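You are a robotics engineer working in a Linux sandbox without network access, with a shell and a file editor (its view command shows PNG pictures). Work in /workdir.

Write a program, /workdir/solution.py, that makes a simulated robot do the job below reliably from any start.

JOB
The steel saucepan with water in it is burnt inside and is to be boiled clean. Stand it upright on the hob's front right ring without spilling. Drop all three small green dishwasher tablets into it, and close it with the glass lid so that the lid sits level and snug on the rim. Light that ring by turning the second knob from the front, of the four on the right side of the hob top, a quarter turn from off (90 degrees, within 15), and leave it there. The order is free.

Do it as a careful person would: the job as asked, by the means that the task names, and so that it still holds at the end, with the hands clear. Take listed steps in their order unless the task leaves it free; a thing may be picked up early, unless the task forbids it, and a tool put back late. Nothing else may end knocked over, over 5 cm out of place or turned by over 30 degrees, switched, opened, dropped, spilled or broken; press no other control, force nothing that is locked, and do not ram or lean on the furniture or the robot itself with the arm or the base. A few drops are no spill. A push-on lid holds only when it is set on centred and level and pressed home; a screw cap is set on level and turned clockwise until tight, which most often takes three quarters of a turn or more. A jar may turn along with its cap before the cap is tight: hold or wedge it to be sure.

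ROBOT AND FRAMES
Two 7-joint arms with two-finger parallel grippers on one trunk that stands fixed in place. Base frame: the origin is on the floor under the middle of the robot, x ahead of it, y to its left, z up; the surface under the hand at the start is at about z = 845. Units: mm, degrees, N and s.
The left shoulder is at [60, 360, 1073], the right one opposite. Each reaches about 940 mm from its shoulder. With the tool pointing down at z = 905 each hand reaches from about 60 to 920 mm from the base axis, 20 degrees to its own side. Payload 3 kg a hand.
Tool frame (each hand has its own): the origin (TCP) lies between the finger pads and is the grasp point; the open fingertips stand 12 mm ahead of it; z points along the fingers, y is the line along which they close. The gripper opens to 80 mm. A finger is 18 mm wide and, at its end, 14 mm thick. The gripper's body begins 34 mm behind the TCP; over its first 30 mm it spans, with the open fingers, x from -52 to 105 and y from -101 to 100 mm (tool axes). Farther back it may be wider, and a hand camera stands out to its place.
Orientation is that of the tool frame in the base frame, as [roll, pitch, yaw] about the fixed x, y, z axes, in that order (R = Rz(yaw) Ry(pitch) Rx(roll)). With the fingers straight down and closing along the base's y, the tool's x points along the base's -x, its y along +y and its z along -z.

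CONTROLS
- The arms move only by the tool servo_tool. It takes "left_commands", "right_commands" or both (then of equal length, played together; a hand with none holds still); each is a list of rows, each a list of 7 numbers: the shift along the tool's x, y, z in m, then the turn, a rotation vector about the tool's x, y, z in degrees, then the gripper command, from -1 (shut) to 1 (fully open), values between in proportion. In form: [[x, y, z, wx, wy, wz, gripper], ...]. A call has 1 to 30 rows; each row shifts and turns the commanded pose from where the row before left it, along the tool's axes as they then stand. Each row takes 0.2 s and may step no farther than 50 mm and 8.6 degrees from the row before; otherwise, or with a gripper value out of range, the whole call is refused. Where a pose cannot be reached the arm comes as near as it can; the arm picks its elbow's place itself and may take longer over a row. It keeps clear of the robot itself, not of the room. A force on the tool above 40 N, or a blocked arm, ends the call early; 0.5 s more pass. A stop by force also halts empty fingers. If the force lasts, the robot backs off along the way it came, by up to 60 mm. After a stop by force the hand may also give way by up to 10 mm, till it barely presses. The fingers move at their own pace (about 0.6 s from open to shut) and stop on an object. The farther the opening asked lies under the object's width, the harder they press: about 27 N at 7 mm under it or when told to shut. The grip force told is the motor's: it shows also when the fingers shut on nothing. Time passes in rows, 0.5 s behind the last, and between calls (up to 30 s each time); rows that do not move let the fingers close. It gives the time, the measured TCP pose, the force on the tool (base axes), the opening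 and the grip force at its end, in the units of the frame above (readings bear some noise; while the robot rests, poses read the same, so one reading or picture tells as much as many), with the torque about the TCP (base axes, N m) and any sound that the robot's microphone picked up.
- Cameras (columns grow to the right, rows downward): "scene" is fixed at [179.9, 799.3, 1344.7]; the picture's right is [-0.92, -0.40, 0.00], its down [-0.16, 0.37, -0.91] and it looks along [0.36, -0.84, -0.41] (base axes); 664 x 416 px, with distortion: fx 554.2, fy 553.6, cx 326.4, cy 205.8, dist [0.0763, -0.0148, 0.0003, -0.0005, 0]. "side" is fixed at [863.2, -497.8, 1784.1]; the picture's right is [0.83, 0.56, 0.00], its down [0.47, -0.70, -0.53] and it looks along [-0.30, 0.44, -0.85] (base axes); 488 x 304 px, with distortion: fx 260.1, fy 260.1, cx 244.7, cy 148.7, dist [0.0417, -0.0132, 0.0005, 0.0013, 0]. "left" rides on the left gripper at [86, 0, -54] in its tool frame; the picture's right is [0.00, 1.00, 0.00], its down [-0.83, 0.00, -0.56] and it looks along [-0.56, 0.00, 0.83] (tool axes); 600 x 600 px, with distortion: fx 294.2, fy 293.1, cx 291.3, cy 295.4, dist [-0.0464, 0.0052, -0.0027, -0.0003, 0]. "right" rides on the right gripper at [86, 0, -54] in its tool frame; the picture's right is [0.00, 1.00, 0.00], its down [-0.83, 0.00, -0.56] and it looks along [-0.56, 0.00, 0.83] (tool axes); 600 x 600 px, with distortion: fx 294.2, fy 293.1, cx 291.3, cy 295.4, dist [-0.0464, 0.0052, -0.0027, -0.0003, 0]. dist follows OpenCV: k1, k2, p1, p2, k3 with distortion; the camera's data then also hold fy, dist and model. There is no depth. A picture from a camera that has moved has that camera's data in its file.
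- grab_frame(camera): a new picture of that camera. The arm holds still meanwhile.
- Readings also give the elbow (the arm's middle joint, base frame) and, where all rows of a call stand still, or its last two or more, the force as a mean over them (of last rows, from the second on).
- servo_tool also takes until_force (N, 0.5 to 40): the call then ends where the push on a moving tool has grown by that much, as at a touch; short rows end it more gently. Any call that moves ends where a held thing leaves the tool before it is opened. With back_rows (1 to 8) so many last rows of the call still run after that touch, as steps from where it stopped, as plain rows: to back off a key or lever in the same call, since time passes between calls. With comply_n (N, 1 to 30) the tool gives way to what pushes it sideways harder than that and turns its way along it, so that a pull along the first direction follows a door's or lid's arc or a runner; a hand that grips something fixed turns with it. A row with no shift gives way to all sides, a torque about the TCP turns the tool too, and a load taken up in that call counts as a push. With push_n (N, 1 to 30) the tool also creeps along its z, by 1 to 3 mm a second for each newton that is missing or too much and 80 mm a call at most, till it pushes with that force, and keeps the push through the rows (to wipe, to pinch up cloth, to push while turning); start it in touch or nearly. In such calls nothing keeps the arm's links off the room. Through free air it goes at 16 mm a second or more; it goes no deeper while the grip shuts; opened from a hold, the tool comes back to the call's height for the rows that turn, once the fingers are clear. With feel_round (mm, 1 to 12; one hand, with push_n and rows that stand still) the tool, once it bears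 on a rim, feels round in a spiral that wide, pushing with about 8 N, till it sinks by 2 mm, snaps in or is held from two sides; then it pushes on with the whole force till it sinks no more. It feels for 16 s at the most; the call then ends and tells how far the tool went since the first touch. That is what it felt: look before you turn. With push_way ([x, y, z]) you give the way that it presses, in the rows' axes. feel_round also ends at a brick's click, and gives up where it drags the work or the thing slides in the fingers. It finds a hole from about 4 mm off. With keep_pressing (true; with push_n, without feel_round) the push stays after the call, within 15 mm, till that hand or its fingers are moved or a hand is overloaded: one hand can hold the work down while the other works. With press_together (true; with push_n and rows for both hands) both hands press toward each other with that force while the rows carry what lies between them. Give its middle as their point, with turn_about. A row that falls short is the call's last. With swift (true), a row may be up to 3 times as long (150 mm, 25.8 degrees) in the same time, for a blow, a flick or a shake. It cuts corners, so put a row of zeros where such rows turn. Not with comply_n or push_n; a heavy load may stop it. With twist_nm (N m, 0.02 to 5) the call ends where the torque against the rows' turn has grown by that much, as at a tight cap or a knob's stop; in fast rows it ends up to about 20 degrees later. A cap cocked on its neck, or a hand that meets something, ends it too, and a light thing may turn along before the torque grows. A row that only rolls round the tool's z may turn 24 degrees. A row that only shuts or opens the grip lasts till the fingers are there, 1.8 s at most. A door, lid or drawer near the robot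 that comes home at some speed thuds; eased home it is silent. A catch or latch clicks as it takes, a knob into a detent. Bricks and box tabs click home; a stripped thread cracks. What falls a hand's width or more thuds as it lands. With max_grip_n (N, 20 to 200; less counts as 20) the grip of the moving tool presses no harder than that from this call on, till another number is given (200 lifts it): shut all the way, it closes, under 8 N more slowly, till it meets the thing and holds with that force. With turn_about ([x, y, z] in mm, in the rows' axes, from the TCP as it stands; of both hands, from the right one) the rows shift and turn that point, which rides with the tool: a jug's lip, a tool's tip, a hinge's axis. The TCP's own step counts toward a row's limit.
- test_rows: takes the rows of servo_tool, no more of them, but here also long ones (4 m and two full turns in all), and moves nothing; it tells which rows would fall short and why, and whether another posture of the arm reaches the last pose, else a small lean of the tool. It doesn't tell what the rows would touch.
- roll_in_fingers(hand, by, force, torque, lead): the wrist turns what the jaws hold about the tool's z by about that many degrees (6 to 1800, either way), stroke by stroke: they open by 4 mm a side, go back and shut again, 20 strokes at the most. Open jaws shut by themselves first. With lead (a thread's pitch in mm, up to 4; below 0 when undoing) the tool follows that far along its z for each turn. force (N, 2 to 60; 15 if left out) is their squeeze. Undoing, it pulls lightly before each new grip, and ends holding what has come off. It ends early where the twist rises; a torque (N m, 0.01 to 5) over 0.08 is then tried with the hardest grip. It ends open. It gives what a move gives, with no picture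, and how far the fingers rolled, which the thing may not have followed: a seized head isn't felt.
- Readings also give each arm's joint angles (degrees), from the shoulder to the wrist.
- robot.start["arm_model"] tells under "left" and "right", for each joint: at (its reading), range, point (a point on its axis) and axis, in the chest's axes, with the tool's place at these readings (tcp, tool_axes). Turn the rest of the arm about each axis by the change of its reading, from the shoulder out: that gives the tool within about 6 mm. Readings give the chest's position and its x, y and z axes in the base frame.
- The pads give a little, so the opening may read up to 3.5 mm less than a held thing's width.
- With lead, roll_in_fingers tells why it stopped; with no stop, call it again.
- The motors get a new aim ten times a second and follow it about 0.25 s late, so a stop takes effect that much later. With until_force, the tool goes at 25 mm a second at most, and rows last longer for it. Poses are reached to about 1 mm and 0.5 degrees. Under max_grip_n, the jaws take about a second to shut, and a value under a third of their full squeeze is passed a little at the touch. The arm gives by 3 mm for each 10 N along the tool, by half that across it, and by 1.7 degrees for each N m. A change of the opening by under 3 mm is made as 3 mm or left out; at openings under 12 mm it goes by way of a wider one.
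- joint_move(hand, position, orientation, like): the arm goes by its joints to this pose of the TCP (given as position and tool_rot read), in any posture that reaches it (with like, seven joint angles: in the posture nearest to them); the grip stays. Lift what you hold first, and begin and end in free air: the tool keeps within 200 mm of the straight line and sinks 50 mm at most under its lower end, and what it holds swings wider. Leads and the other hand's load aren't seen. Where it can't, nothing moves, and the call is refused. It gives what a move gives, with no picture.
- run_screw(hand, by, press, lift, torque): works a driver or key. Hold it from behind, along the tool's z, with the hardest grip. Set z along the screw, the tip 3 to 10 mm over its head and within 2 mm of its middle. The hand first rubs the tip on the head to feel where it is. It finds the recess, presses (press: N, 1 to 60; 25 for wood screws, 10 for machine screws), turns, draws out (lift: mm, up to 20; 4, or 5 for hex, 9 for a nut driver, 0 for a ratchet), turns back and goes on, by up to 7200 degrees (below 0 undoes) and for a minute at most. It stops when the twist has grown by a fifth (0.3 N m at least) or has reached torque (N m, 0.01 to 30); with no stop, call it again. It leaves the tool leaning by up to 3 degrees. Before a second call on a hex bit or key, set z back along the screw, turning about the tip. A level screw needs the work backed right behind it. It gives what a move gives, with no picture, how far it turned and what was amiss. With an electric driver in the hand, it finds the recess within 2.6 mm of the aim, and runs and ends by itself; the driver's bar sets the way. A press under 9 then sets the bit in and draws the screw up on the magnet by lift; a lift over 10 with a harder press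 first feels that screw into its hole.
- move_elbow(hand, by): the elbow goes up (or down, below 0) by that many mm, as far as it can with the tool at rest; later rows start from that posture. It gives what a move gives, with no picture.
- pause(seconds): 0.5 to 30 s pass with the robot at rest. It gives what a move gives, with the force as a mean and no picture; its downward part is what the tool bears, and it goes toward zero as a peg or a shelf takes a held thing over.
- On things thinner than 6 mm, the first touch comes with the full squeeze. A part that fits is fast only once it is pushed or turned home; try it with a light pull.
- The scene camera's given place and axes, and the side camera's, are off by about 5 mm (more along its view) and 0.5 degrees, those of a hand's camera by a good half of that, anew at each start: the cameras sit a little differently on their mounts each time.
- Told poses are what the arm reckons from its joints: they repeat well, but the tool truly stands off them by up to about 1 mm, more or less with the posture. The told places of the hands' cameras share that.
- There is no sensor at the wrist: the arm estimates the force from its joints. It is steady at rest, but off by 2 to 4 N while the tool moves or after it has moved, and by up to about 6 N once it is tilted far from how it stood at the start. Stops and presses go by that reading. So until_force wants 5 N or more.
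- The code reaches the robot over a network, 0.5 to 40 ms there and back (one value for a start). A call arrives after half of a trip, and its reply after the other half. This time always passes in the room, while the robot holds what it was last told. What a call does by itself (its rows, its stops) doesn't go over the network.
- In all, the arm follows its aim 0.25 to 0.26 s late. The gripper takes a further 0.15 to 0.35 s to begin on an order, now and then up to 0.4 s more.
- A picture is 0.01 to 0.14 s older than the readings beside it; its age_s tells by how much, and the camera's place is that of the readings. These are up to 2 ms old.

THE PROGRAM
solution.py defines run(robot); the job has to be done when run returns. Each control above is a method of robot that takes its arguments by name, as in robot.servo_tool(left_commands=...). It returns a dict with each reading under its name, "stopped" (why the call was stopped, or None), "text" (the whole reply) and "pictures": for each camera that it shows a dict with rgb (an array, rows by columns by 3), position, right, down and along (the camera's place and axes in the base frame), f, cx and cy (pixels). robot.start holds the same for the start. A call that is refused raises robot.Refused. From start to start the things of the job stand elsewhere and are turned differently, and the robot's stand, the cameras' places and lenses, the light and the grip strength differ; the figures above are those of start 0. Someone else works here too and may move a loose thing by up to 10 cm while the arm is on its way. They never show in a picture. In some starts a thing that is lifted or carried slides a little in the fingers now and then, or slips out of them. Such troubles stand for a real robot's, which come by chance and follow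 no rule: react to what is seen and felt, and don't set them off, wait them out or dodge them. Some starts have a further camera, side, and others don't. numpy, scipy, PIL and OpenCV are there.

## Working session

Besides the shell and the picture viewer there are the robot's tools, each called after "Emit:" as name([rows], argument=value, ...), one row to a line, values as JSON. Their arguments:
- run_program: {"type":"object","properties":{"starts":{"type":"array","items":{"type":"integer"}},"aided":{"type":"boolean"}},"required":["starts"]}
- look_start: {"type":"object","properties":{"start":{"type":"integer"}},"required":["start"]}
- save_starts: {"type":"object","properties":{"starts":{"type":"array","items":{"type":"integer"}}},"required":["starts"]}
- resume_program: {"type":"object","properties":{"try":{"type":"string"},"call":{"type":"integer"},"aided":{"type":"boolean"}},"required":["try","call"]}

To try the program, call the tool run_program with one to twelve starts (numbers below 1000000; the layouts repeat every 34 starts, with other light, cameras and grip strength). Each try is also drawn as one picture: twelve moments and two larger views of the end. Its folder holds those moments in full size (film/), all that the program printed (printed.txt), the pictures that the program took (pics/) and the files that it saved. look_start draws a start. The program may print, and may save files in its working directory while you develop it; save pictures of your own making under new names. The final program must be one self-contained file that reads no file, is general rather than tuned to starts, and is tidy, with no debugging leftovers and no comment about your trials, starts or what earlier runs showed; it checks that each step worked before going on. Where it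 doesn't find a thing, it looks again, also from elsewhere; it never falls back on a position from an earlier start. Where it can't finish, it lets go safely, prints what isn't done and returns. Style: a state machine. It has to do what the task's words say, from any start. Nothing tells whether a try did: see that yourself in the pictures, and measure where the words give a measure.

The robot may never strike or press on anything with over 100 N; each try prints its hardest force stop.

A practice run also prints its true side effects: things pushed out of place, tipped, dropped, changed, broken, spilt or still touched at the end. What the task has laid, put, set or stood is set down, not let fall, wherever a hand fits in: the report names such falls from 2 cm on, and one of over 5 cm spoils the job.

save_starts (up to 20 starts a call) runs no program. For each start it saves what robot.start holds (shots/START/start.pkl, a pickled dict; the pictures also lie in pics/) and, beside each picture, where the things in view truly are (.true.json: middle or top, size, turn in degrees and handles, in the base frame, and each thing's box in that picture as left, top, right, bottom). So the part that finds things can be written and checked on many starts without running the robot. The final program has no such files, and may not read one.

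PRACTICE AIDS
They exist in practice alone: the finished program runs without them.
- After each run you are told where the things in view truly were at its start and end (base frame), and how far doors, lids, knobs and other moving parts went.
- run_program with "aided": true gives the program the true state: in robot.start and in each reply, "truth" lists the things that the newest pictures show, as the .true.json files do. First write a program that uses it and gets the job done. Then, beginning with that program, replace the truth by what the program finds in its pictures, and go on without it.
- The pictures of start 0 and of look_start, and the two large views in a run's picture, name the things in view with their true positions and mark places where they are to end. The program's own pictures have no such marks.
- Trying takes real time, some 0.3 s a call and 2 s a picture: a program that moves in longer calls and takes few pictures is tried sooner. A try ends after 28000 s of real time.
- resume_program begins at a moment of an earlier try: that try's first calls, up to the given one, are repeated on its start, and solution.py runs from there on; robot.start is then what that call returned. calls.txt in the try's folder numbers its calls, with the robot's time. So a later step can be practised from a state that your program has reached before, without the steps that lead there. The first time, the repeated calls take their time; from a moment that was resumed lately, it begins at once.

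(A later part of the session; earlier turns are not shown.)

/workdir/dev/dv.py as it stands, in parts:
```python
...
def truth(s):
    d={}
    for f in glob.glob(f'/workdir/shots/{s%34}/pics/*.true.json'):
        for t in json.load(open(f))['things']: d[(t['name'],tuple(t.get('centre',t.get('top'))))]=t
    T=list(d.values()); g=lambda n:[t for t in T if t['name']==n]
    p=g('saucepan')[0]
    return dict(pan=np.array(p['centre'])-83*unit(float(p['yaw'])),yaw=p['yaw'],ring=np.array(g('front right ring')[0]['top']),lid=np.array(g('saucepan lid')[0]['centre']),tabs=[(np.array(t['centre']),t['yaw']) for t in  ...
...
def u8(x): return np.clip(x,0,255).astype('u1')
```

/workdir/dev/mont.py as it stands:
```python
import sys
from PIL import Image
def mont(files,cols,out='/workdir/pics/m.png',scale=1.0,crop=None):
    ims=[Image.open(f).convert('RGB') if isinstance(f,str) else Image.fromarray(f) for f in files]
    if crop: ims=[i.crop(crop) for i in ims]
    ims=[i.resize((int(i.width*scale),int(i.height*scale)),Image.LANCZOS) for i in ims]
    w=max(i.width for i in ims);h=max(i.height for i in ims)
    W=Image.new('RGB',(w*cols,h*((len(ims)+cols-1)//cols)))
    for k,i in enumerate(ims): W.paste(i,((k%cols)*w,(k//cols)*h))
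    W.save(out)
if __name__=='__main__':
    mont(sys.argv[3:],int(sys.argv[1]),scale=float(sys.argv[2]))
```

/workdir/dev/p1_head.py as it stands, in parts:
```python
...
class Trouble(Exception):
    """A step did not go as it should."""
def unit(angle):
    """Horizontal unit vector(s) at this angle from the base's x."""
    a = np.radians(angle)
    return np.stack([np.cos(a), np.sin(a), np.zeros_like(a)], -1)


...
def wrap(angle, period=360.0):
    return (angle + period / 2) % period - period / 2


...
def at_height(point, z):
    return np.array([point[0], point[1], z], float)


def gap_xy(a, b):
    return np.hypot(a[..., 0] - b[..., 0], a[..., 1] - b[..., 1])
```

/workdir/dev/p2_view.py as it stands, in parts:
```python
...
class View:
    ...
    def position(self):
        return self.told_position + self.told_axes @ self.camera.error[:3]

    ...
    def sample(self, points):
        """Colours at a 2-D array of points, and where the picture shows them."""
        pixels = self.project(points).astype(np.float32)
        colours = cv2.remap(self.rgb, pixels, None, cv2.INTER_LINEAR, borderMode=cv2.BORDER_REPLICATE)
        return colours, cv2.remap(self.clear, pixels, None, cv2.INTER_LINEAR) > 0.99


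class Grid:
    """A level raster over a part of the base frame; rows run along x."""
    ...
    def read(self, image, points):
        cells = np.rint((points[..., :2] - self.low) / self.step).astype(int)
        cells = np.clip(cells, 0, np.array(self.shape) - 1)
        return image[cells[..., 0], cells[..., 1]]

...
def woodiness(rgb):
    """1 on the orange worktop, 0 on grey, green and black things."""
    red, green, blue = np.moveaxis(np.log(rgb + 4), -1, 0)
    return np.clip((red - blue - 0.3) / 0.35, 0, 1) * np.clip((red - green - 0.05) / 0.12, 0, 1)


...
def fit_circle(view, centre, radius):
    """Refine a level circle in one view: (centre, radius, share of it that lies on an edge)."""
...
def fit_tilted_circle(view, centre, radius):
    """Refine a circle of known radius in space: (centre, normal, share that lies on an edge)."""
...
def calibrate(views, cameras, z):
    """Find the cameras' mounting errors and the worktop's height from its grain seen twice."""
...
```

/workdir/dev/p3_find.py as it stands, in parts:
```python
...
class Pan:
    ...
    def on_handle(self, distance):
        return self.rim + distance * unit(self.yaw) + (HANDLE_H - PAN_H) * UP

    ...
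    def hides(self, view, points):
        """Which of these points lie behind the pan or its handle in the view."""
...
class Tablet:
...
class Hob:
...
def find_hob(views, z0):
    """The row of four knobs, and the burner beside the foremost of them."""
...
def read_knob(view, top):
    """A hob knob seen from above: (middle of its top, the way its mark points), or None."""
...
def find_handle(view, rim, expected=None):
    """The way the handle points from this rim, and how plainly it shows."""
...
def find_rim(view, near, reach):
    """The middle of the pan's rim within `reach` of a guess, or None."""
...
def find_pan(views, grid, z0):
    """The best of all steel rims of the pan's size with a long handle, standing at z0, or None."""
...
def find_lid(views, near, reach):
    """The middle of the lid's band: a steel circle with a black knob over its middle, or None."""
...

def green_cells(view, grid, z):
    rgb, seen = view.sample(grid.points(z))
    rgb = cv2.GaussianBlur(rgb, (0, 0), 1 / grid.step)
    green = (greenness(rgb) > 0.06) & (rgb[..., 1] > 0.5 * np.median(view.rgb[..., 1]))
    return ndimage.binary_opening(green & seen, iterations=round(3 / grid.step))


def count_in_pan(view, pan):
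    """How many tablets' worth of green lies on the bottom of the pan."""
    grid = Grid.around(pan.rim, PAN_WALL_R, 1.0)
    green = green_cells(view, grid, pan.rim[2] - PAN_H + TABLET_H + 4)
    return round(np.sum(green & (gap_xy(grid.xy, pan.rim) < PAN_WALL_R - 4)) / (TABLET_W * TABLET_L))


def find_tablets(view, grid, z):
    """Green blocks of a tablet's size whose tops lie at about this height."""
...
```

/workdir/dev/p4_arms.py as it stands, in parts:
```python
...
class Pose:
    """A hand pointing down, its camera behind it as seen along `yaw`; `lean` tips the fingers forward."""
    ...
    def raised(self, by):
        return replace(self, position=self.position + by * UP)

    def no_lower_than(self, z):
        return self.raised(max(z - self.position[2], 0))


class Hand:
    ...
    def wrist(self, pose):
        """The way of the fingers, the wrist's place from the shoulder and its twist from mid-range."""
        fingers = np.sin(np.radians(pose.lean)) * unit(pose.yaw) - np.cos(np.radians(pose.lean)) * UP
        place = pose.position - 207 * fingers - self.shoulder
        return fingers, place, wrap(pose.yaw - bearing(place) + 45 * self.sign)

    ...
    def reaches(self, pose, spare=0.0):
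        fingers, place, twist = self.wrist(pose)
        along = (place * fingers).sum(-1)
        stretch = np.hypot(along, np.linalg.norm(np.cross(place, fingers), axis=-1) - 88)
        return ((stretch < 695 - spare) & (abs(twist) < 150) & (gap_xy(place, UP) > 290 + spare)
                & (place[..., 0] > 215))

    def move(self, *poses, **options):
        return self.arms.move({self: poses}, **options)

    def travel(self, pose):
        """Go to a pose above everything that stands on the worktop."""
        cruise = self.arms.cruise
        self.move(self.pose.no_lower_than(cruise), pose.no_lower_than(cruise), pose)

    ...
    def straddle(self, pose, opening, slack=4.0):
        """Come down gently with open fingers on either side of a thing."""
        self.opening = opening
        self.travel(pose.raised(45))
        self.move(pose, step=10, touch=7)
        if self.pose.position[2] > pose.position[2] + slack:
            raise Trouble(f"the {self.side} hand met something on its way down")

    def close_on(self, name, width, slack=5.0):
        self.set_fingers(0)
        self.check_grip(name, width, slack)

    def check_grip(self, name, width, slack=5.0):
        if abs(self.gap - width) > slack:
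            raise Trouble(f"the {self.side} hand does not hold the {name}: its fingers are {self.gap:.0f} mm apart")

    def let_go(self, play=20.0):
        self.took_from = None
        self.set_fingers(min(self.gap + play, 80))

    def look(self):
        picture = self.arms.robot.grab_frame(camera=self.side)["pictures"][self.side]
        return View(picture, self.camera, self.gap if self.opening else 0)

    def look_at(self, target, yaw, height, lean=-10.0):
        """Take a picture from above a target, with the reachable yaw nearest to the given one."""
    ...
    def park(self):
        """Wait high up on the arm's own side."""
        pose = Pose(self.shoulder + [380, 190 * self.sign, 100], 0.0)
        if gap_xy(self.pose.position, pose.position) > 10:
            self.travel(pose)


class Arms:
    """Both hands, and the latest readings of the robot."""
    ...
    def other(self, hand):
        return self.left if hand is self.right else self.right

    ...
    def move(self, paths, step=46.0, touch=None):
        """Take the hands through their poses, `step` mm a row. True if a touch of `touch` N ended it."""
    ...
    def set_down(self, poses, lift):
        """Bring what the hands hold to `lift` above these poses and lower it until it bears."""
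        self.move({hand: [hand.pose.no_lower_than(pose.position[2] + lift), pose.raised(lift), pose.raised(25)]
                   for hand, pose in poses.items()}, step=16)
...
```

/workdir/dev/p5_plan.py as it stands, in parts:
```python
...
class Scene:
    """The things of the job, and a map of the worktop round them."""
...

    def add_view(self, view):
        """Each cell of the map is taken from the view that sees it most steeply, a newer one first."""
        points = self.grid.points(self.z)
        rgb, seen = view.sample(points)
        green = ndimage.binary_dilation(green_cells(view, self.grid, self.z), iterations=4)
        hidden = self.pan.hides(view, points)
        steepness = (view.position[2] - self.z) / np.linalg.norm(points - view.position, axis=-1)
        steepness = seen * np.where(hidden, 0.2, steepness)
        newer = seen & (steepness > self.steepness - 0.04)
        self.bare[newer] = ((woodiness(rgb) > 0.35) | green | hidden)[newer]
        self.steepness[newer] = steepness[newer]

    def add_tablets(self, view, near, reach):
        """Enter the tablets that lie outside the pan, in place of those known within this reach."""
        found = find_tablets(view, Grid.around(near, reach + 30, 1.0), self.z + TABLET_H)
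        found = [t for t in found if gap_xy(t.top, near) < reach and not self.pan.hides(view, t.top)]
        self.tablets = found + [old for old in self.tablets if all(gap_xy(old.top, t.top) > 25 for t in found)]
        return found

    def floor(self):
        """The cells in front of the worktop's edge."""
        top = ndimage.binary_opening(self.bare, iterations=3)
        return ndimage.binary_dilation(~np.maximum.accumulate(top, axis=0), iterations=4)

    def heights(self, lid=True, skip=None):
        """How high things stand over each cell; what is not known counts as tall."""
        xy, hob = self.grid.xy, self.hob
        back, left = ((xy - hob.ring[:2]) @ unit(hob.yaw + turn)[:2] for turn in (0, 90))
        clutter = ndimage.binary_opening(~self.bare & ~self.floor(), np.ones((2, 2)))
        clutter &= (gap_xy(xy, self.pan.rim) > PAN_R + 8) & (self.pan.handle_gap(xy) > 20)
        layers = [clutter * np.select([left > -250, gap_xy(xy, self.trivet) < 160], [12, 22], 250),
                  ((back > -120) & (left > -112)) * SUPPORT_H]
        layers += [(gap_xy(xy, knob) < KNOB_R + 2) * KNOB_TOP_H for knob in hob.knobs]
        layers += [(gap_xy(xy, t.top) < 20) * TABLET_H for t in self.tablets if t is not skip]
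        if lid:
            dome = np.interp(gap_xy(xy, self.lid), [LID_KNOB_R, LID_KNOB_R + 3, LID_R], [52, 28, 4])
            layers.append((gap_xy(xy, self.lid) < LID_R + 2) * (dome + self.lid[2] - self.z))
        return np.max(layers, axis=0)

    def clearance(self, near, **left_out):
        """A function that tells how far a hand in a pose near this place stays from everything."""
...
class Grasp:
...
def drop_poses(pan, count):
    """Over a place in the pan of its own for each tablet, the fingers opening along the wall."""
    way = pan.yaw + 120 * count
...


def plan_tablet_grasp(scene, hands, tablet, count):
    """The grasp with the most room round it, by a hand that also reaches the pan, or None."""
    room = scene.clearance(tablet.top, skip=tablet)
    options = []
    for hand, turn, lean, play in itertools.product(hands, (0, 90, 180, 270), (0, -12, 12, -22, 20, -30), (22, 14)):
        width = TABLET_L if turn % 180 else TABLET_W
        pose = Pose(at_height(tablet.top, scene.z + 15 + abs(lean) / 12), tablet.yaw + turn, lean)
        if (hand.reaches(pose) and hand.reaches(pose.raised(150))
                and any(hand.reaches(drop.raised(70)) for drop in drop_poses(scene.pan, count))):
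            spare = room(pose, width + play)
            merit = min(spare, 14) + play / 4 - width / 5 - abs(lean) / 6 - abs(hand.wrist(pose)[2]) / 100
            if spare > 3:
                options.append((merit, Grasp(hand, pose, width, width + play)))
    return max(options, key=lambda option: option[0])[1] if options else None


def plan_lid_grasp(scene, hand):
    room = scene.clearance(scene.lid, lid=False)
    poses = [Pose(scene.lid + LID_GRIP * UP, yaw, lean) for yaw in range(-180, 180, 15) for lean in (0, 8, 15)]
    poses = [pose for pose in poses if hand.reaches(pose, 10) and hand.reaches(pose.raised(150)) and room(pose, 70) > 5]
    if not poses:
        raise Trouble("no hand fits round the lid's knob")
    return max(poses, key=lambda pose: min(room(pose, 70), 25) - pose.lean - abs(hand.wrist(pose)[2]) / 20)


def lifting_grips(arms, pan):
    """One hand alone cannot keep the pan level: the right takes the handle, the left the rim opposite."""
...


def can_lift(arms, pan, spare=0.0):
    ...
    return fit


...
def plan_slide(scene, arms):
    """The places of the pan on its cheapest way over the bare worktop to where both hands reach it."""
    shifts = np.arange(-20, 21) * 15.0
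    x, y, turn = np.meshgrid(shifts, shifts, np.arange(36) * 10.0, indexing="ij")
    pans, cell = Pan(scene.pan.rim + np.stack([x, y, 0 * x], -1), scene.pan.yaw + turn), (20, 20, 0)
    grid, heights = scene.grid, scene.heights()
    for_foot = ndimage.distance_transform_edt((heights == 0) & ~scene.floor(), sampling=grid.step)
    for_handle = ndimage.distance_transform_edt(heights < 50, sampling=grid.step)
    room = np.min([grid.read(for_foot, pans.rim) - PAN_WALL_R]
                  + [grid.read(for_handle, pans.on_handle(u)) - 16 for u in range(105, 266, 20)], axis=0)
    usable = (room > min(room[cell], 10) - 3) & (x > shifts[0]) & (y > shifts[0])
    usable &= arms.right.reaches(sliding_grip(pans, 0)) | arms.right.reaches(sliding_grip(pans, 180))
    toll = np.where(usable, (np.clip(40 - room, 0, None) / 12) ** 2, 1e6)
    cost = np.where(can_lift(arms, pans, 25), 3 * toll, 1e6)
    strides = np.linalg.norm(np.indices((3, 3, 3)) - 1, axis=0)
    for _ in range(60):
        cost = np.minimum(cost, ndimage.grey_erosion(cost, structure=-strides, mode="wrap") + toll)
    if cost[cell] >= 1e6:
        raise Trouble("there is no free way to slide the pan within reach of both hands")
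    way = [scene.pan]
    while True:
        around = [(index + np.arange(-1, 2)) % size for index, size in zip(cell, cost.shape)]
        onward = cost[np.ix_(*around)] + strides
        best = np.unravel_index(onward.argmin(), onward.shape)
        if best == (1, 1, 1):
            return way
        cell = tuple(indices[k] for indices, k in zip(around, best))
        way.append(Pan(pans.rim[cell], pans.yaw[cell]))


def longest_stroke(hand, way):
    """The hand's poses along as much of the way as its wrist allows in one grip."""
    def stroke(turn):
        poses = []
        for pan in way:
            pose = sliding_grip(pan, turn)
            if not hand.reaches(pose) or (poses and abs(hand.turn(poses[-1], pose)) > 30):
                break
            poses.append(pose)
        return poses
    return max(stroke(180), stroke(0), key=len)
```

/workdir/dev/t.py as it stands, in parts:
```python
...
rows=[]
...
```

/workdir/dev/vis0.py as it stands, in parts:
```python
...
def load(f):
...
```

View /workdir/pics/m.png

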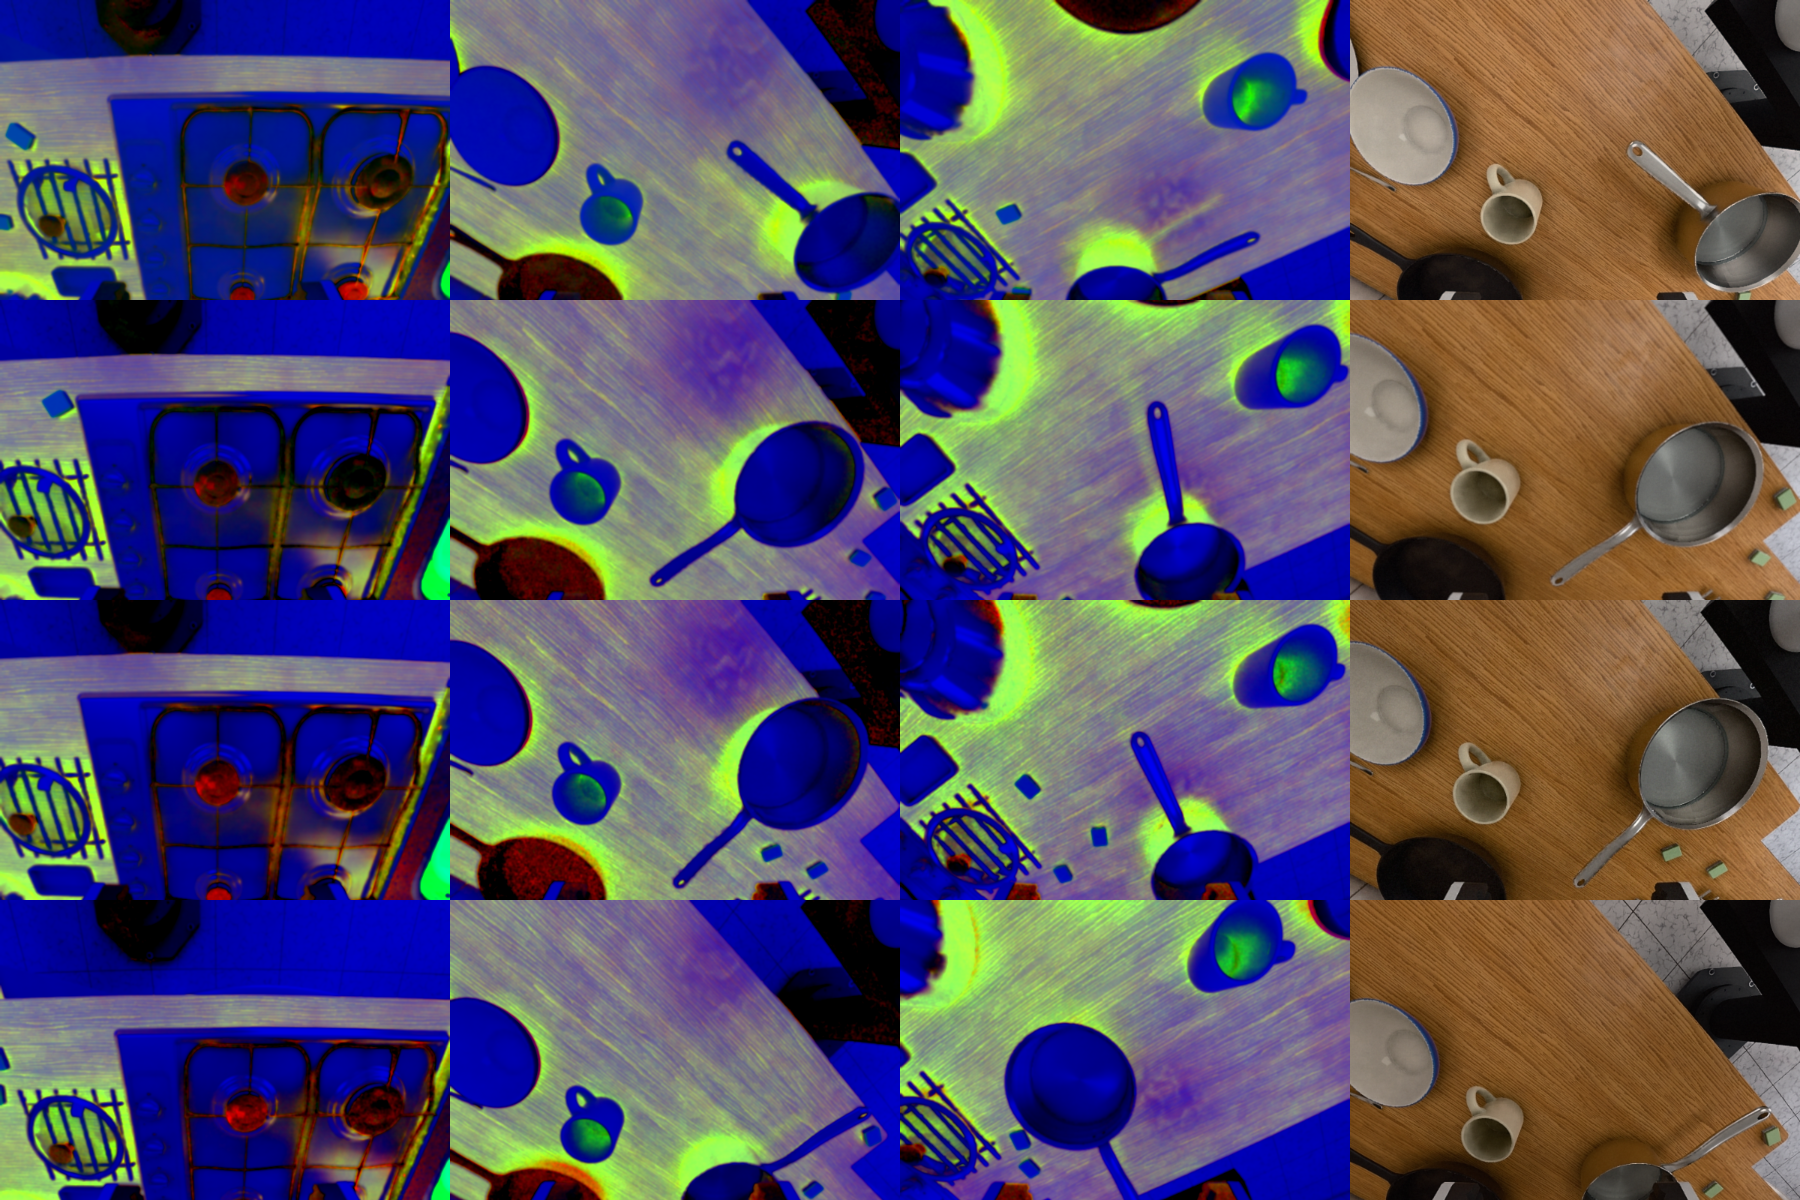

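```bash
cd /workdir/dev && python3 - <<'E'
s=open('p3_find.py').read()
s=s.replace('''def green_cells(view, grid, z):''','''def wood_cells(view, grid, z):
    """Cells about as red and as bright as most of the wood in the picture."""
    def tones(rgb):
        return np.log(rgb[..., 0] / rgb[..., 1]), np.log(rgb[..., 1])
    picture = cv2.GaussianBlur(view.rgb, (0, 0), 1.2)
    usual = np.median(tones(picture[woodiness(picture) > 0.7]), axis=1)
    rgb, seen = view.sample(grid.points(z))
    red, light = tones(cv2.GaussianBlur(rgb, (0, 0), 0.5))
    return seen & (red > usual[0] - 0.18) & (light > usual[1] - 1.15)


def green_cells(view, grid, z):''')
open('p3_find.py','w').write(s)

s=open('p5_plan.py').read()
a=s.index("    def add_view"); b=s.index("    def add_tablets")
s=s[:a]+'''    def add_view(self, view):
        """Each cell of the map is taken from the view that sees it most steeply, a newer one first."""
        points = self.grid.points(self.z)
        seen, hidden = view.sample(points)[1], self.pan.hides(view, points)
        steepness = (view.position[2] - self.z) / np.linalg.norm(points - view.position, axis=-1)
        newer = seen & ~hidden & (steepness > self.steepness - 0.04)
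        tablets = ndimage.binary_dilation(green_cells(view, self.grid, self.z), iterations=4)
        self.bare[newer] = (wood_cells(view, self.grid, self.z) | tablets)[newer]
        self.steepness[newer] = steepness[newer]
        beside_pan = gap_xy(points, self.pan.rim) < PAN_R + 20
        self.bare |= beside_pan & hidden & (self.steepness == 0)

'''+s[b:]
s=s.replace('''        layers = [clutter * np.select([left > -250, gap_xy(xy, self.trivet) < 160], [12, 22], 250),
''','''        bulky = ndimage.binary_dilation(ndimage.binary_opening(clutter, iterations=3), iterations=12)
        layers = [clutter * np.select([left > -250, gap_xy(xy, self.trivet) < 160, bulky], [12, 22, 250], 12),
''')
a=s.index("def plan_tablet_grasp"); b=s.index("def plan_lid_grasp")
s=s[:a]+'''def plan_tablet_grasp(scene, hands, tablet, count):
    """The plainest grasp with room round it, by a hand that also reaches the pan, or None."""
    room = scene.clearance(tablet.top, skip=tablet)
    options = []
    for turn, skew, lean in itertools.product((0, 90, 180, 270), (0, -12, 12), (0, -12, 12, -22, 20, -30)):
        width, length = (TABLET_L, TABLET_W) if turn % 180 else (TABLET_W, TABLET_L)
        middle = Pose(at_height(tablet.top, scene.z + 15 + abs(lean) / 12), tablet.yaw + turn + skew, lean)
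        for hand in hands:
            if not (hand.reaches(middle) and hand.reaches(middle.raised(150))
                    and any(hand.reaches(drop.raised(70)) for drop in drop_poses(scene.pan, count))):
                continue
            for play, shift in itertools.product((20, 11), (0, -length / 6, length / 6)):
                pose = replace(middle, position=middle.position + shift * unit(middle.yaw))
                opening = width + play + length * np.sin(np.radians(abs(skew)))
                spare = room(pose, opening)
                awkward = width / 5 + abs(lean) / 6 + abs(skew) / 3 + abs(shift) / 2 + abs(hand.wrist(pose)[2]) / 100
                if spare > 1.5:
                    options.append((5 * np.log(min(spare, 15)) + play / 4 - awkward, Grasp(hand, pose, width, opening)))
    return max(options, key=lambda option: option[0])[1] if options else None


'''+s[b:]
a=s.index("    cost = np.where(can_lift"); b=s.index("def longest_stroke")
s=s[:a]+'''    crowding = sum(np.clip(PAN_R + 110 - gap_xy(pans.rim, tablet.top), 0, None) for tablet in scene.tablets)
    ends = cost = np.where(can_lift(arms, pans, 25), 4 * toll + crowding, 1e6)
    strides = np.linalg.norm(np.indices((3, 3, 3)) - 1, axis=0)
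    for _ in range(60):
        cost = np.minimum(cost, ndimage.grey_erosion(cost, structure=-strides, mode="wrap") + toll)
    if cost[cell] >= 1e6:
        raise Trouble("there is no free way to slide the pan within reach of both hands")
    way = [scene.pan]
    strides[1, 1, 1] = 1e6
    while cost[cell] < ends[cell]:
        around = [(index + np.arange(-1, 2)) % size for index, size in zip(cell, cost.shape)]
        best = np.unravel_index(np.argmin(cost[np.ix_(*around)] + strides), strides.shape)
        cell = tuple(indices[k] for indices, k in zip(around, best))
        way.append(Pan(pans.rim[cell], pans.yaw[cell]))
    return way


'''+s[b:]
open('p5_plan.py','w').write(s)
E
cat > p6_job.py <<'E'
# ----------------------------------------------------------- state machine

class Job:
    """Each state is a method that does one step, checks it and returns the next state."""

    MAX_STEPS, MAX_TROUBLES = 60, 5

    def __init__(self, robot):
        self.arms = Arms(robot)
        self.scene = None
        self.z = None                       # the worktop's height
        self.surveys = 0
        self.cramped = []                   # tablets that no hand fits round while the pan stands where it does
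        self.knob_off = None                # the way the knob's mark points at off
        self.rim_view = None                # the pose from which the rim was measured for the lid
        self.in_pan = 0
        self.lit = self.on_ring = self.closed = False

    def run(self):
        state, troubles = self.survey, Counter()
        for _ in range(self.MAX_STEPS):
            try:
                state = state()
            except Trouble as trouble:
                print(f"{state.__name__}: {trouble}")
                troubles[state.__name__] += 1
                if troubles[state.__name__] == self.MAX_TROUBLES:
                    break
                state = self.recover
            if state is None:
                break
        self.finish()

    # ---- looking and choosing

    def survey(self):
        """Look over the whole worktop, each time from somewhat other places, and map it."""
        left, right = self.arms.hands
        shift = 45 * unit(140.0 * self.surveys) * (self.surveys > 0) + WORKTOP * UP
        self.surveys += 1
        right.park()
        views = [left.look_at(shift + [570, 290, 0], 0, 385), left.look_at(shift + [580, 60, 0], -110, 360)]
        left.park()
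        views += [right.look_at(shift + [430, -110, 0], 0, 385, -20), right.look_at(shift + [450, -430, 0], 15, 385, -20),
                  right.look_at(shift + [650, -480, 0], 90, 385), right.look_at(shift + [650, -230, 0], 150, 385)]
        if self.scene is None:
            self.z = calibrate(views, [left.camera, right.camera], WORKTOP)
        hob = self.scene.hob if self.scene else find_hob(views, self.z)
        if hob is None:
            raise Trouble("the hob is not to be seen")
        pan = (find_pan(views, Grid.around(hob.ring, 220, 2.5), self.z + SUPPORT_H) if self.lit else None) \
            or find_pan(views, Grid((200, -850), (950, 200), 2.5), self.z)
        if pan is None:
            raise Trouble("the saucepan is not to be seen")
        lid = find_lid(views, at_height(hob.knobs[1], self.z + LID_REST) + 150 * unit(hob.yaw - 90), 260)
        if lid is None and self.scene is None:
            raise Trouble("the lid is not to be seen")
        self.scene = Scene(self.z, hob, pan, self.scene.lid if lid is None else lid, self.scene.trivet if self.scene else lid)
        for view in views:
            self.scene.add_view(view)
        self.scene.add_tablets(views, np.array([550.0, -150.0, 0.0]), 480)
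        self.cramped = []
        self.on_ring = self.on_ring and self.scene.pan_on_hob
        self.in_pan = max(self.in_pan, count_in_pan(min(views, key=lambda v: gap_xy(v.position, pan.rim)), pan))
        return self.choose

    def look_at_pan(self, hand, yaw):
        """Measure the pan anew, following it if it was moved."""
        scene = self.scene
        for turn in (0, 45, -45):
            view = hand.look_at(scene.pan.on_handle(70), yaw + turn, self.z + 385 - scene.pan.rim[2])
            rim = find_rim(view, scene.pan.rim, 130)
            if rim is None:
                continue
            way, plain = find_handle(view, rim)
            moved = gap_xy(rim, scene.pan.rim) > 40 or abs(wrap(way - scene.pan.yaw)) > 25
            scene.pan = Pan(rim, way if plain > 0.2 else scene.pan.yaw)
            if plain > 0.2 and not moved:
                return view
        raise Trouble("the saucepan is not where it stood")

    def choose(self):
        scene = self.scene
        if self.in_pan < 3 and not scene.tablets:
            raise Trouble(f"{3 - self.in_pan} of the tablets are not to be seen")
        if self.in_pan < 3:
            return self.fetch_tablet if any(t not in self.cramped for t in scene.tablets) else self.slide_pan
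        if not scene.pan_on_hob and not can_lift(self.arms, scene.pan):
            return self.slide_pan
        if not self.lit:
            return self.light_ring
        if not self.on_ring:
            return self.carry_pan
        return None if self.closed else self.fetch_lid

    # ---- tablets

    def fetch_tablet(self):
        scene, arms = self.scene, self.arms
        tablet = max((t for t in scene.tablets if t not in self.cramped), key=lambda t: gap_xy(t.top, scene.pan.rim))
        grasp = plan_tablet_grasp(scene, arms.hands, tablet, self.in_pan)
        hand, yaw = (grasp.hand, grasp.pose.yaw) if grasp else (arms.left if scene.pan_on_hob else arms.right, 0.0)
        arms.other(hand).park()
        view = hand.look_at(tablet.top, yaw, arms.cruise + 70 - tablet.top[2], -15)
        scene.tablets.remove(tablet)
        scene.add_view(view)
        found = scene.add_tablets([view], tablet.top, 130)
        seen = min(found, key=lambda t: gap_xy(t.top, tablet.top), default=None)
        if seen is None or gap_xy(seen.top, tablet.top) > 25:
            return self.choose
        grasp = plan_tablet_grasp(scene, [hand], seen, self.in_pan)
        if grasp is None:
            self.cramped.append(seen)
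            return self.choose
        hand.straddle(grasp.pose, grasp.opening)
        hand.close_on("tablet", grasp.width)
        hand.took_from = grasp.pose
        scene.tablets.remove(seen)
        hand.move(grasp.pose.raised(30), step=15)
        hand.check_grip("tablet", grasp.width)
        return self.drop_tablet

    def drop_tablet(self):
        scene = self.scene
        hand = next(hand for hand in self.arms.hands if hand.took_from)
        width = hand.gap
        poses = [pose for pose in drop_poses(scene.pan, self.in_pan) if hand.reaches(pose.raised(70))]
        if not poses:
            raise Trouble(f"the {hand.side} hand does not reach into the pan")
        drop = min(poses, key=lambda pose: abs(hand.turn(hand.pose, pose)))
        hand.travel(drop.raised(75))
        rim = find_rim(hand.look(), scene.pan.rim, 30)
        if rim is None or gap_xy(rim, scene.pan.rim) > 9:
            before = scene.pan
            self.look_at_pan(hand, drop.yaw)
            drop.position += scene.pan.rim - before.rim
            hand.travel(drop.raised(75))
        hand.move(drop.raised(35))
        if hand.move(drop, step=10, touch=7):
            raise Trouble("the hand met something over the pan")
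        hand.check_grip("tablet", width)
        hand.let_go(12)
        self.in_pan += 1
        hand.move(drop.raised(75))
        return self.choose if self.in_pan < 3 else self.check_tablets

    def check_tablets(self):
        """Count them in the pan; where some do not show there, make sure that none lies outside."""
        hand = self.arms.left if self.scene.pan_on_hob else self.arms.right
        self.arms.other(hand).park()
        view = self.look_at_pan(hand, hand.pose.yaw)
        if not self.scene.pan_on_hob:
            self.scene.add_view(view)
        if count_in_pan(view, self.scene.pan) >= 3:
            self.scene.tablets = []
            return self.choose
        self.in_pan = 0
        self.survey()
        self.in_pan = max(3 - len(self.scene.tablets), 0)
        return self.choose

    # ---- pan

    def slide_pan(self):
        """Slide and turn the pan by its handle to where both hands reach it, clear of any tablet."""
        scene, hand = self.scene, self.arms.right
        if scene.pan_on_hob:
            raise Trouble("no hand fits round the tablets that are left")
        self.arms.left.park()
        scene.add_view(self.look_at_pan(hand, scene.pan.yaw + 180))
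        way = plan_slide(scene, self.arms)
        stroke = longest_stroke(hand, way)
        if len(stroke) < 2:
            raise Trouble("sliding the pan does not help")
        hand.straddle(stroke[0], 56)
        hand.close_on("pan's handle", 21)
        if hand.move(*stroke[1:], step=8, touch=20):
            raise Trouble("the pan met something")
        hand.check_grip("pan's handle", 21)
        hand.let_go(35)
        hand.move(hand.pose.raised(60))
        scene.pan, self.cramped = way[len(stroke) - 1], []
        self.look_at_pan(hand, hand.pose.yaw)
        return self.choose

    def carry_pan(self):
        scene, arms = self.scene, self.arms
        left, right = arms.hands
        left.park()
        self.look_at_pan(right, scene.pan.yaw + 180)
        if not can_lift(arms, scene.pan):
            return self.slide_pan
        grips = lifting_grips(arms, scene.pan)
        goal = Pan(scene.hob.ring + PAN_H * UP, scene.hob.yaw - 125)
        right.straddle(grips[right], 56)
        left.straddle(grips[left], 40)
        left.close_on("pan's rim", 6, 4)
        right.close_on("pan's handle", 23)
        left.took_from, right.took_from = grips[left], grips[right]
        arms.move({hand: [grip.raised(20)] for hand, grip in grips.items()}, step=5)
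        left.check_grip("pan's rim", 6, 4)
        right.check_grip("pan's handle", 23)
        arms.cruise = self.z + 235
        if not arms.set_down(lifting_grips(arms, goal), 52):
            raise Trouble("the pan does not bear on the hob")
        scene.pan = goal
        left.let_go(34)
        right.let_go(32)
        arms.move({hand: [hand.pose.raised(110)] for hand in arms.hands})
        return self.check_pan

    def check_pan(self):
        """Measure the rim from straight above, which is also what the lid needs."""
        scene, hand = self.scene, self.arms.left
        self.arms.right.park()
        rim = find_rim(hand.look_at(scene.pan.rim, -75, 215, -20), scene.pan.rim, 110)
        if rim is None:
            raise Trouble("the saucepan does not show on the hob")
        scene.pan.rim, self.rim_view = rim, hand.pose
        self.on_ring = gap_xy(rim, scene.hob.ring) < 15
        return self.choose

    # ---- knob

    def turn_knob(self, angle):
        """Bring the second knob to this angle from off, reading its mark before and after."""
        hand, top = self.arms.left, self.scene.hob.knobs[1]
        self.arms.right.park()
        for attempt in range(4):
            knob = read_knob(hand.look_at(top, self.scene.hob.yaw - 60 + 30 * attempt, 190, -20), top)
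            if knob is None:
                continue
            middle, mark = knob
            if self.knob_off is None:
                self.knob_off = mark
            missing = wrap(self.knob_off + angle - mark)
            if abs(missing) < 5:
                return
            grip = Pose(at_height(middle, self.z + 35), mark + 180)
            hand.straddle(grip, 32)
            hand.close_on("knob", 11, 4)
            hand.move(replace(hand.pose, yaw=grip.yaw + missing), step=30)
            hand.let_go()
            hand.move(hand.pose.raised(60))
        raise Trouble("the knob does not stand as it should")

    def light_ring(self):
        self.turn_knob(90)
        self.lit = True
        return self.choose

    # ---- lid

    def fetch_lid(self):
        scene, hand = self.scene, self.arms.left
        self.arms.right.park()
        for _ in range(3):
            view = hand.look_at(scene.lid, plan_lid_grasp(scene, hand).yaw, 230)
            lid = find_lid([view], scene.lid, 130)
            if lid is None:
                raise Trouble("the lid is not where it lay")
            band, _, share = fit_circle(view, lid, LID_R)
            moved, scene.lid = gap_xy(lid, scene.lid) > 40, band if share > 0.5 and gap_xy(band, lid) < 6 else lid
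            if not moved:
                break
        grasp = plan_lid_grasp(scene, hand)
        hand.straddle(grasp, 70)
        hand.close_on("lid's knob", 2 * LID_KNOB_R)
        hand.took_from = grasp
        return self.place_lid

    def place_lid(self):
        """Measure how the lid hangs in the fingers, and lower it level into the middle of the rim."""
        scene, hand = self.scene, self.arms.left
        pose = Pose(scene.pan.rim + LID_GRIP * UP, self.rim_view.yaw, hand.took_from.lean)
        hand.travel(pose.raised(45))
        hand.check_grip("lid's knob", 2 * LID_KNOB_R)
        band, normal, share = fit_tilted_circle(hand.look(), hand.pose.position - LID_GRIP * UP, LID_R)
        if share < 0.35:
            raise Trouble("the lid does not show in the fingers")
        pose.position = scene.pan.rim + 2 * UP + hand.pose.position - band
        hand.move(pose.raised(14), step=15)
        hand.move(pose.raised(14))
        hand.move(pose.raised(-8), step=4, touch=7)
        hand.let_go(30)
        hand.move(hand.pose.raised(50))
        scene.lid = scene.pan.rim + 2 * UP
        return self.check_lid

    def check_lid(self):
        scene, hand = self.scene, self.arms.left
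        hand.opening = 80.0
        hand.travel(self.rim_view)
        band, normal, share = fit_tilted_circle(hand.look(), scene.lid, LID_R)
        self.closed = share > 0.7 and gap_xy(band, scene.pan.rim) < 2.5 and np.degrees(np.arccos(normal[2])) < 1.5
        return self.choose

    # ---- endings

    def free_hands(self):
        """Put back whatever is held, and take the hands up."""
        held = {hand: hand.took_from for hand in self.arms.hands if hand.took_from and hand.gap > 2.5}
        for hand in self.arms.hands:
            hand.took_from = None
        try:
            if held:
                self.arms.set_down(held, 100)
        finally:
            for hand in self.arms.hands:
                if hand.opening == 0:
                    hand.let_go()
        for hand in self.arms.hands:
            hand.move(hand.pose.no_lower_than(self.arms.cruise))

    def recover(self):
        self.free_hands()
        return self.survey

    def finish(self):
        try:
            self.free_hands()
            if self.knob_off is not None and not self.scene.pan_on_hob:
                self.lit = False
                self.turn_knob(0)
            for hand in self.arms.hands:
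                hand.park()
        except Trouble as trouble:
            print(f"finish: {trouble}")
        steps = {"three tablets in the pan": self.in_pan >= 3, "pan on the ring": self.on_ring,
                 "ring lit": self.lit, "lid on": self.closed}
        missing = [step for step, done in steps.items() if not done]
        print("Not done: " + ", ".join(missing) if missing else "The job is done.")


def run(robot):
    Job(robot).run()
E
python3 - <<'E'
s=open('/workdir/dev/p5_plan.py').read()
a=s.index("    def add_tablets"); b=s.index("    def floor")
s=s[:a]+'''    def add_tablets(self, views, near, reach):
        """Enter the tablets outside the pan, each as the steepest view shows it; returns those seen."""
        grid = Grid.around(near, reach + 30, 1.0)
        sightings = [(gap_xy(tablet.top, view.position), tablet) for view in views
                     for tablet in find_tablets(view, grid, self.z + TABLET_H)
                     if gap_xy(tablet.top, near) < reach and not self.pan.hides(view, tablet.top)]
        found = []
        for _, tablet in sorted(sightings, key=lambda sighting: sighting[0]):
            if all(gap_xy(tablet.top, other.top) > 25 for other in found):
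                found.append(tablet)
        self.tablets = found + [old for old in self.tablets if all(gap_xy(old.top, t.top) > 25 for t in found)]
        return found

'''+s[b:]
open('/workdir/dev/p5_plan.py','w').write(s)
E
sed -i 's/for v in vs: sc.add_view(v); sc.add_tablets(v,np.array(\[550,-150,0.\]),480)/XX/' t.py
cat > t2.py <<'E'
from dv import *
import pickle
class R: pass
ims=[]
# all layouts: the map of one survey, shifted, with the true places of the things
s0=12
vs,cams=views(f'/workdir/runs/008_start{s0}'); T0=truth(s0)
errs,z,hob,pan,lid=pickle.load(open(f'sv{s0}.pkl','rb'))
for c,e in zip(cams.values(),errs): c.error=e
base=Scene(z,Hob(**hob),Pan(**pan),lid,lid)
for v in vs: base.add_view(v)
r=R(); r.start=pickle.load(open(f'/workdir/shots/0/start.pkl','rb')); arms=Arms(r)
for s in range(34):
    T=truth(s); d=T['ring']-T0['ring']
    sc=Scene(845.,Hob(T['ring'],hob['knobs']+d,0.),Pan(at_height(T['pan'],938),T['yaw']),lid+d,lid+d)
    sc.bare=ndimage.shift(base.bare,d[:2]/2.5,order=0)
    sc.tablets=[Tablet(at_height(p,859),y+90) for p,y in T['tabs']]
    out=[]; left=[]
    for k,tb in enumerate(sorted(sc.tablets,key=lambda t:-gap_xy(t.top,sc.pan.rim))):
        g=plan_tablet_grasp(sc,arms.hands,tb,k)
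        out.append(f"{g.hand.side[0]} l{g.pose.lean} s{wrap(g.pose.yaw-tb.yaw,90):.0f} d{gap_xy(g.pose.position,tb.top):.0f} o{g.opening-g.width:.0f} c{sc.clearance(tb.top,skip=tb)(g.pose,g.opening):.0f}" if g else f'NONE{tb.top[:2]}')
        if g: sc.tablets.remove(tb)
    H=sc.heights(); im=np.dstack([u8(H*3),u8(H),sc.floor()*120]).astype('u1').copy()
    P=lambda p:tuple(int(a) for a in ((p[:2]-sc.grid.low)/2.5)[::-1])
    way=[sc.pan] if can_lift(arms,sc.pan) and not sc.tablets else plan_slide(sc,arms)
    print(s,out,len(way),len(longest_stroke(arms.right,way)),way[-1].rim[:2],round(wrap(way[-1].yaw)))
    for p in way[::2]+way[-1:]:
        cv2.circle(im,P(p.rim),35,(0,255,0),1); cv2.line(im,P(p.on_handle(90)),P(p.on_handle(265)),(0,255,255),1)
    if len(way)>1: cv2.putText(im,str(s),(50,40),0,1,(255,255,255),2); ims.append(im[20:300,40:420])
while len(ims)%4: ims.append(ims[0]*0)
Image.fromarray(np.vstack([np.hstack(ims[k:k+4]) for k in range(0,len(ims),4)])).save('/workdir/pics/m.png')
E
time python3 t2.py
```

```text
0 ['r l12 s-12 d6 o27 c9', 'r l0 s0 d0 o20 c26', 'r l0 s0 d0 o20 c39'] 4 4 [ 599.9 -242.4] -132
1 ['r l0 s0 d0 o20 c22', 'r l12 s0 d0 o20 c9', 'r l0 s0 d0 o20 c25'] 5 5 [ 562.8 -277.2] -136
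2 ['r l0 s0 d0 o20 c22', 'r l0 s0 d0 o20 c10', 'l l0 s0 d0 o20 c15'] 1 1 [ 446.8 -231.3] -85
3 ['r l-12 s0 d0 o20 c22', 'r l0 s0 d0 o20 c33', 'r l0 s0 d0 o20 c21'] 1 1 [ 550. -250.] -90
4 ['r l0 s0 d0 o20 c14', 'r l0 s0 d0 o20 c14', 'r l0 s0 d0 o20 c23'] 4 4 [ 605. -285.] -90
5 ['l l0 s0 d0 o20 c33', 'l l0 s0 d0 o20 c13', 'r l20 s12 d0 o25 c18'] 1 1 [ 572.3 -175.5] -84
6 ['r l0 s0 d0 o20 c14', 'r l-12 s0 d4 o20 c2', 'r l-30 s0 d4 o20 c3'] 5 5 [ 497.4 -323.5] -81
7 ['r l0 s0 d0 o20 c25', 'r l0 s0 d0 o20 c27', 'r l12 s0 d0 o20 c15'] 1 1 [ 600. -200.] -90
8 ['r l0 s0 d0 o20 c15', 'r l0 s0 d0 o20 c29', 'r l-12 s0 d0 o20 c17'] 7 7 [ 628.2 -226.6] -128
9 ['r l0 s-12 d0 o27 c12', 'r l0 s0 d0 o20 c30', 'r l0 s0 d0 o20 c42'] 7 7 [ 450.1 -309.3] -73
10 ['r l-12 s0 d0 o20 c12', 'r l0 s0 d0 o20 c17', 'r l20 s0 d4 o20 c10'] 1 1 [ 511.6 -259.8] -98
11 ['r l0 s0 d0 o20 c34', 'r l0 s0 d0 o20 c34', 'r l12 s0 d0 o20 c16'] 1 1 [ 600. -300.] -90
12 ['r l0 s0 d0 o20 c23', 'r l0 s0 d0 o20 c12', 'r l12 s0 d4 o20 c11'] 15 15 [ 525. -326.] -130
13 ['r l0 s0 d0 o20 c12', 'r l0 s0 d0 o20 c70', 'r l-12 s0 d0 o20 c21'] 7 7 [ 550.9 -312.1] -118
14 ['r l0 s0 d0 o20 c24', 'r l0 s0 d0 o20 c11', 'r l-30 s0 d0 o20 c15'] 9 9 [ 439.1 -309.1] -82
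15 ['r l0 s0 d0 o20 c22', 'r l0 s0 d0 o20 c29', 'r l-12 s0 d0 o20 c47'] 16 11 [ 496.9 -344.5] -134
16 ['r l0 s0 d0 o20 c20', 'r l0 s0 d0 o20 c39', 'r l0 s0 d0 o20 c23'] 6 6 [ 571.2 -301.4] -122
17 ['r l0 s0 d0 o20 c22', 'r l0 s0 d0 o20 c30', 'r l0 s0 d0 o20 c21'] 6 6 [ 628. -219.] -130
18 ['r l0 s0 d0 o20 c9', 'r l0 s0 d0 o20 c25', 'r l20 s0 d0 o20 c8'] 1 1 [ 625.7 -250.1] -87
19 ['r l0 s0 d0 o20 c25', 'r l0 s0 d0 o20 c15', 'r l-22 s-12 d0 o25 c3'] 6 6 [ 606.5 -236.7] -136
20 ['r l-12 s0 d0 o20 c9', 'r l0 s0 d0 o20 c21', 'r l0 s0 d0 o20 c20'] 1 1 [ 600. -250.] -90
21 ['r l0 s0 d0 o20 c14', 'r l0 s0 d0 o20 c23', 'r l-30 s0 d0 o20 c14'] 1 1 [ 650. -250.] -90
22 ['r l0 s0 d0 o20 c29', 'r l0 s0 d0 o20 c19', 'r l20 s0 d0 o20 c10'] 1 1 [ 600. -250.] -90
23 ['r l0 s0 d0 o20 c23', 'r l0 s0 d0 o20 c28', 'r l0 s0 d0 o20 c9'] 6 6 [ 637.  -214.4] -131
24 ['r l0 s0 d0 o20 c23', 'r l0 s0 d0 o20 c33', 'l l0 s0 d0 o20 c11'] 1 1 [ 591.3 -209.5] -84
25 ['r l0 s-12 d6 o27 c12', 'r l-30 s0 d0 o20 c13', 'r l12 s-12 d4 o25 c4'] 1 1 [ 550. -300.] -90
26 ['r l0 s0 d0 o20 c14', 'r l0 s0 d0 o20 c13', 'r l0 s0 d0 o20 c14'] 3 3 [ 514.8 -324.2] -136
27 ['r l0 s0 d4 o20 c9', 'r l0 s0 d0 o20 c11', 'r l0 s0 d0 o20 c37'] 9 9 [ 500.  -342.6] -81
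28 ['l l0 s0 d0 o20 c9', 'r l-12 s0 d0 o20 c14', 'r l0 s0 d0 o20 c24'] 6 6 [ 528.7 -270.2] -135
29 ['r l-12 s0 d0 o20 c12', 'r l12 s0 d0 o20 c18', 'r l0 s0 d0 o20 c48'] 1 1 [ 600. -250.] -90
30 ['r l-22 s0 d0 o20 c15', 'l l12 s0 d0 o20 c11', 'r l0 s0 d0 o20 c39'] 6 6 [ 444.8 -343.9] -75
31 ['r l0 s0 d0 o20 c22', 'r l0 s0 d0 o20 c23', 'r l0 s0 d0 o20 c13'] 1 1 [ 425.1 -280.6] -97
32 ['r l-12 s0 d0 o20 c8', 'r l0 s0 d0 o20 c15', 'r l0 s0 d0 o20 c87'] 3 3 [ 549.2 -293.9] -135
33 ['r l-12 s0 d0 o20 c5', 'r l0 s0 d0 o20 c18', 'r l0 s0 d0 o20 c15'] 4 4 [ 543.5 -293.9] -136
real	1m40.922s
user	1m36.403s
sys	0m4.349s
```

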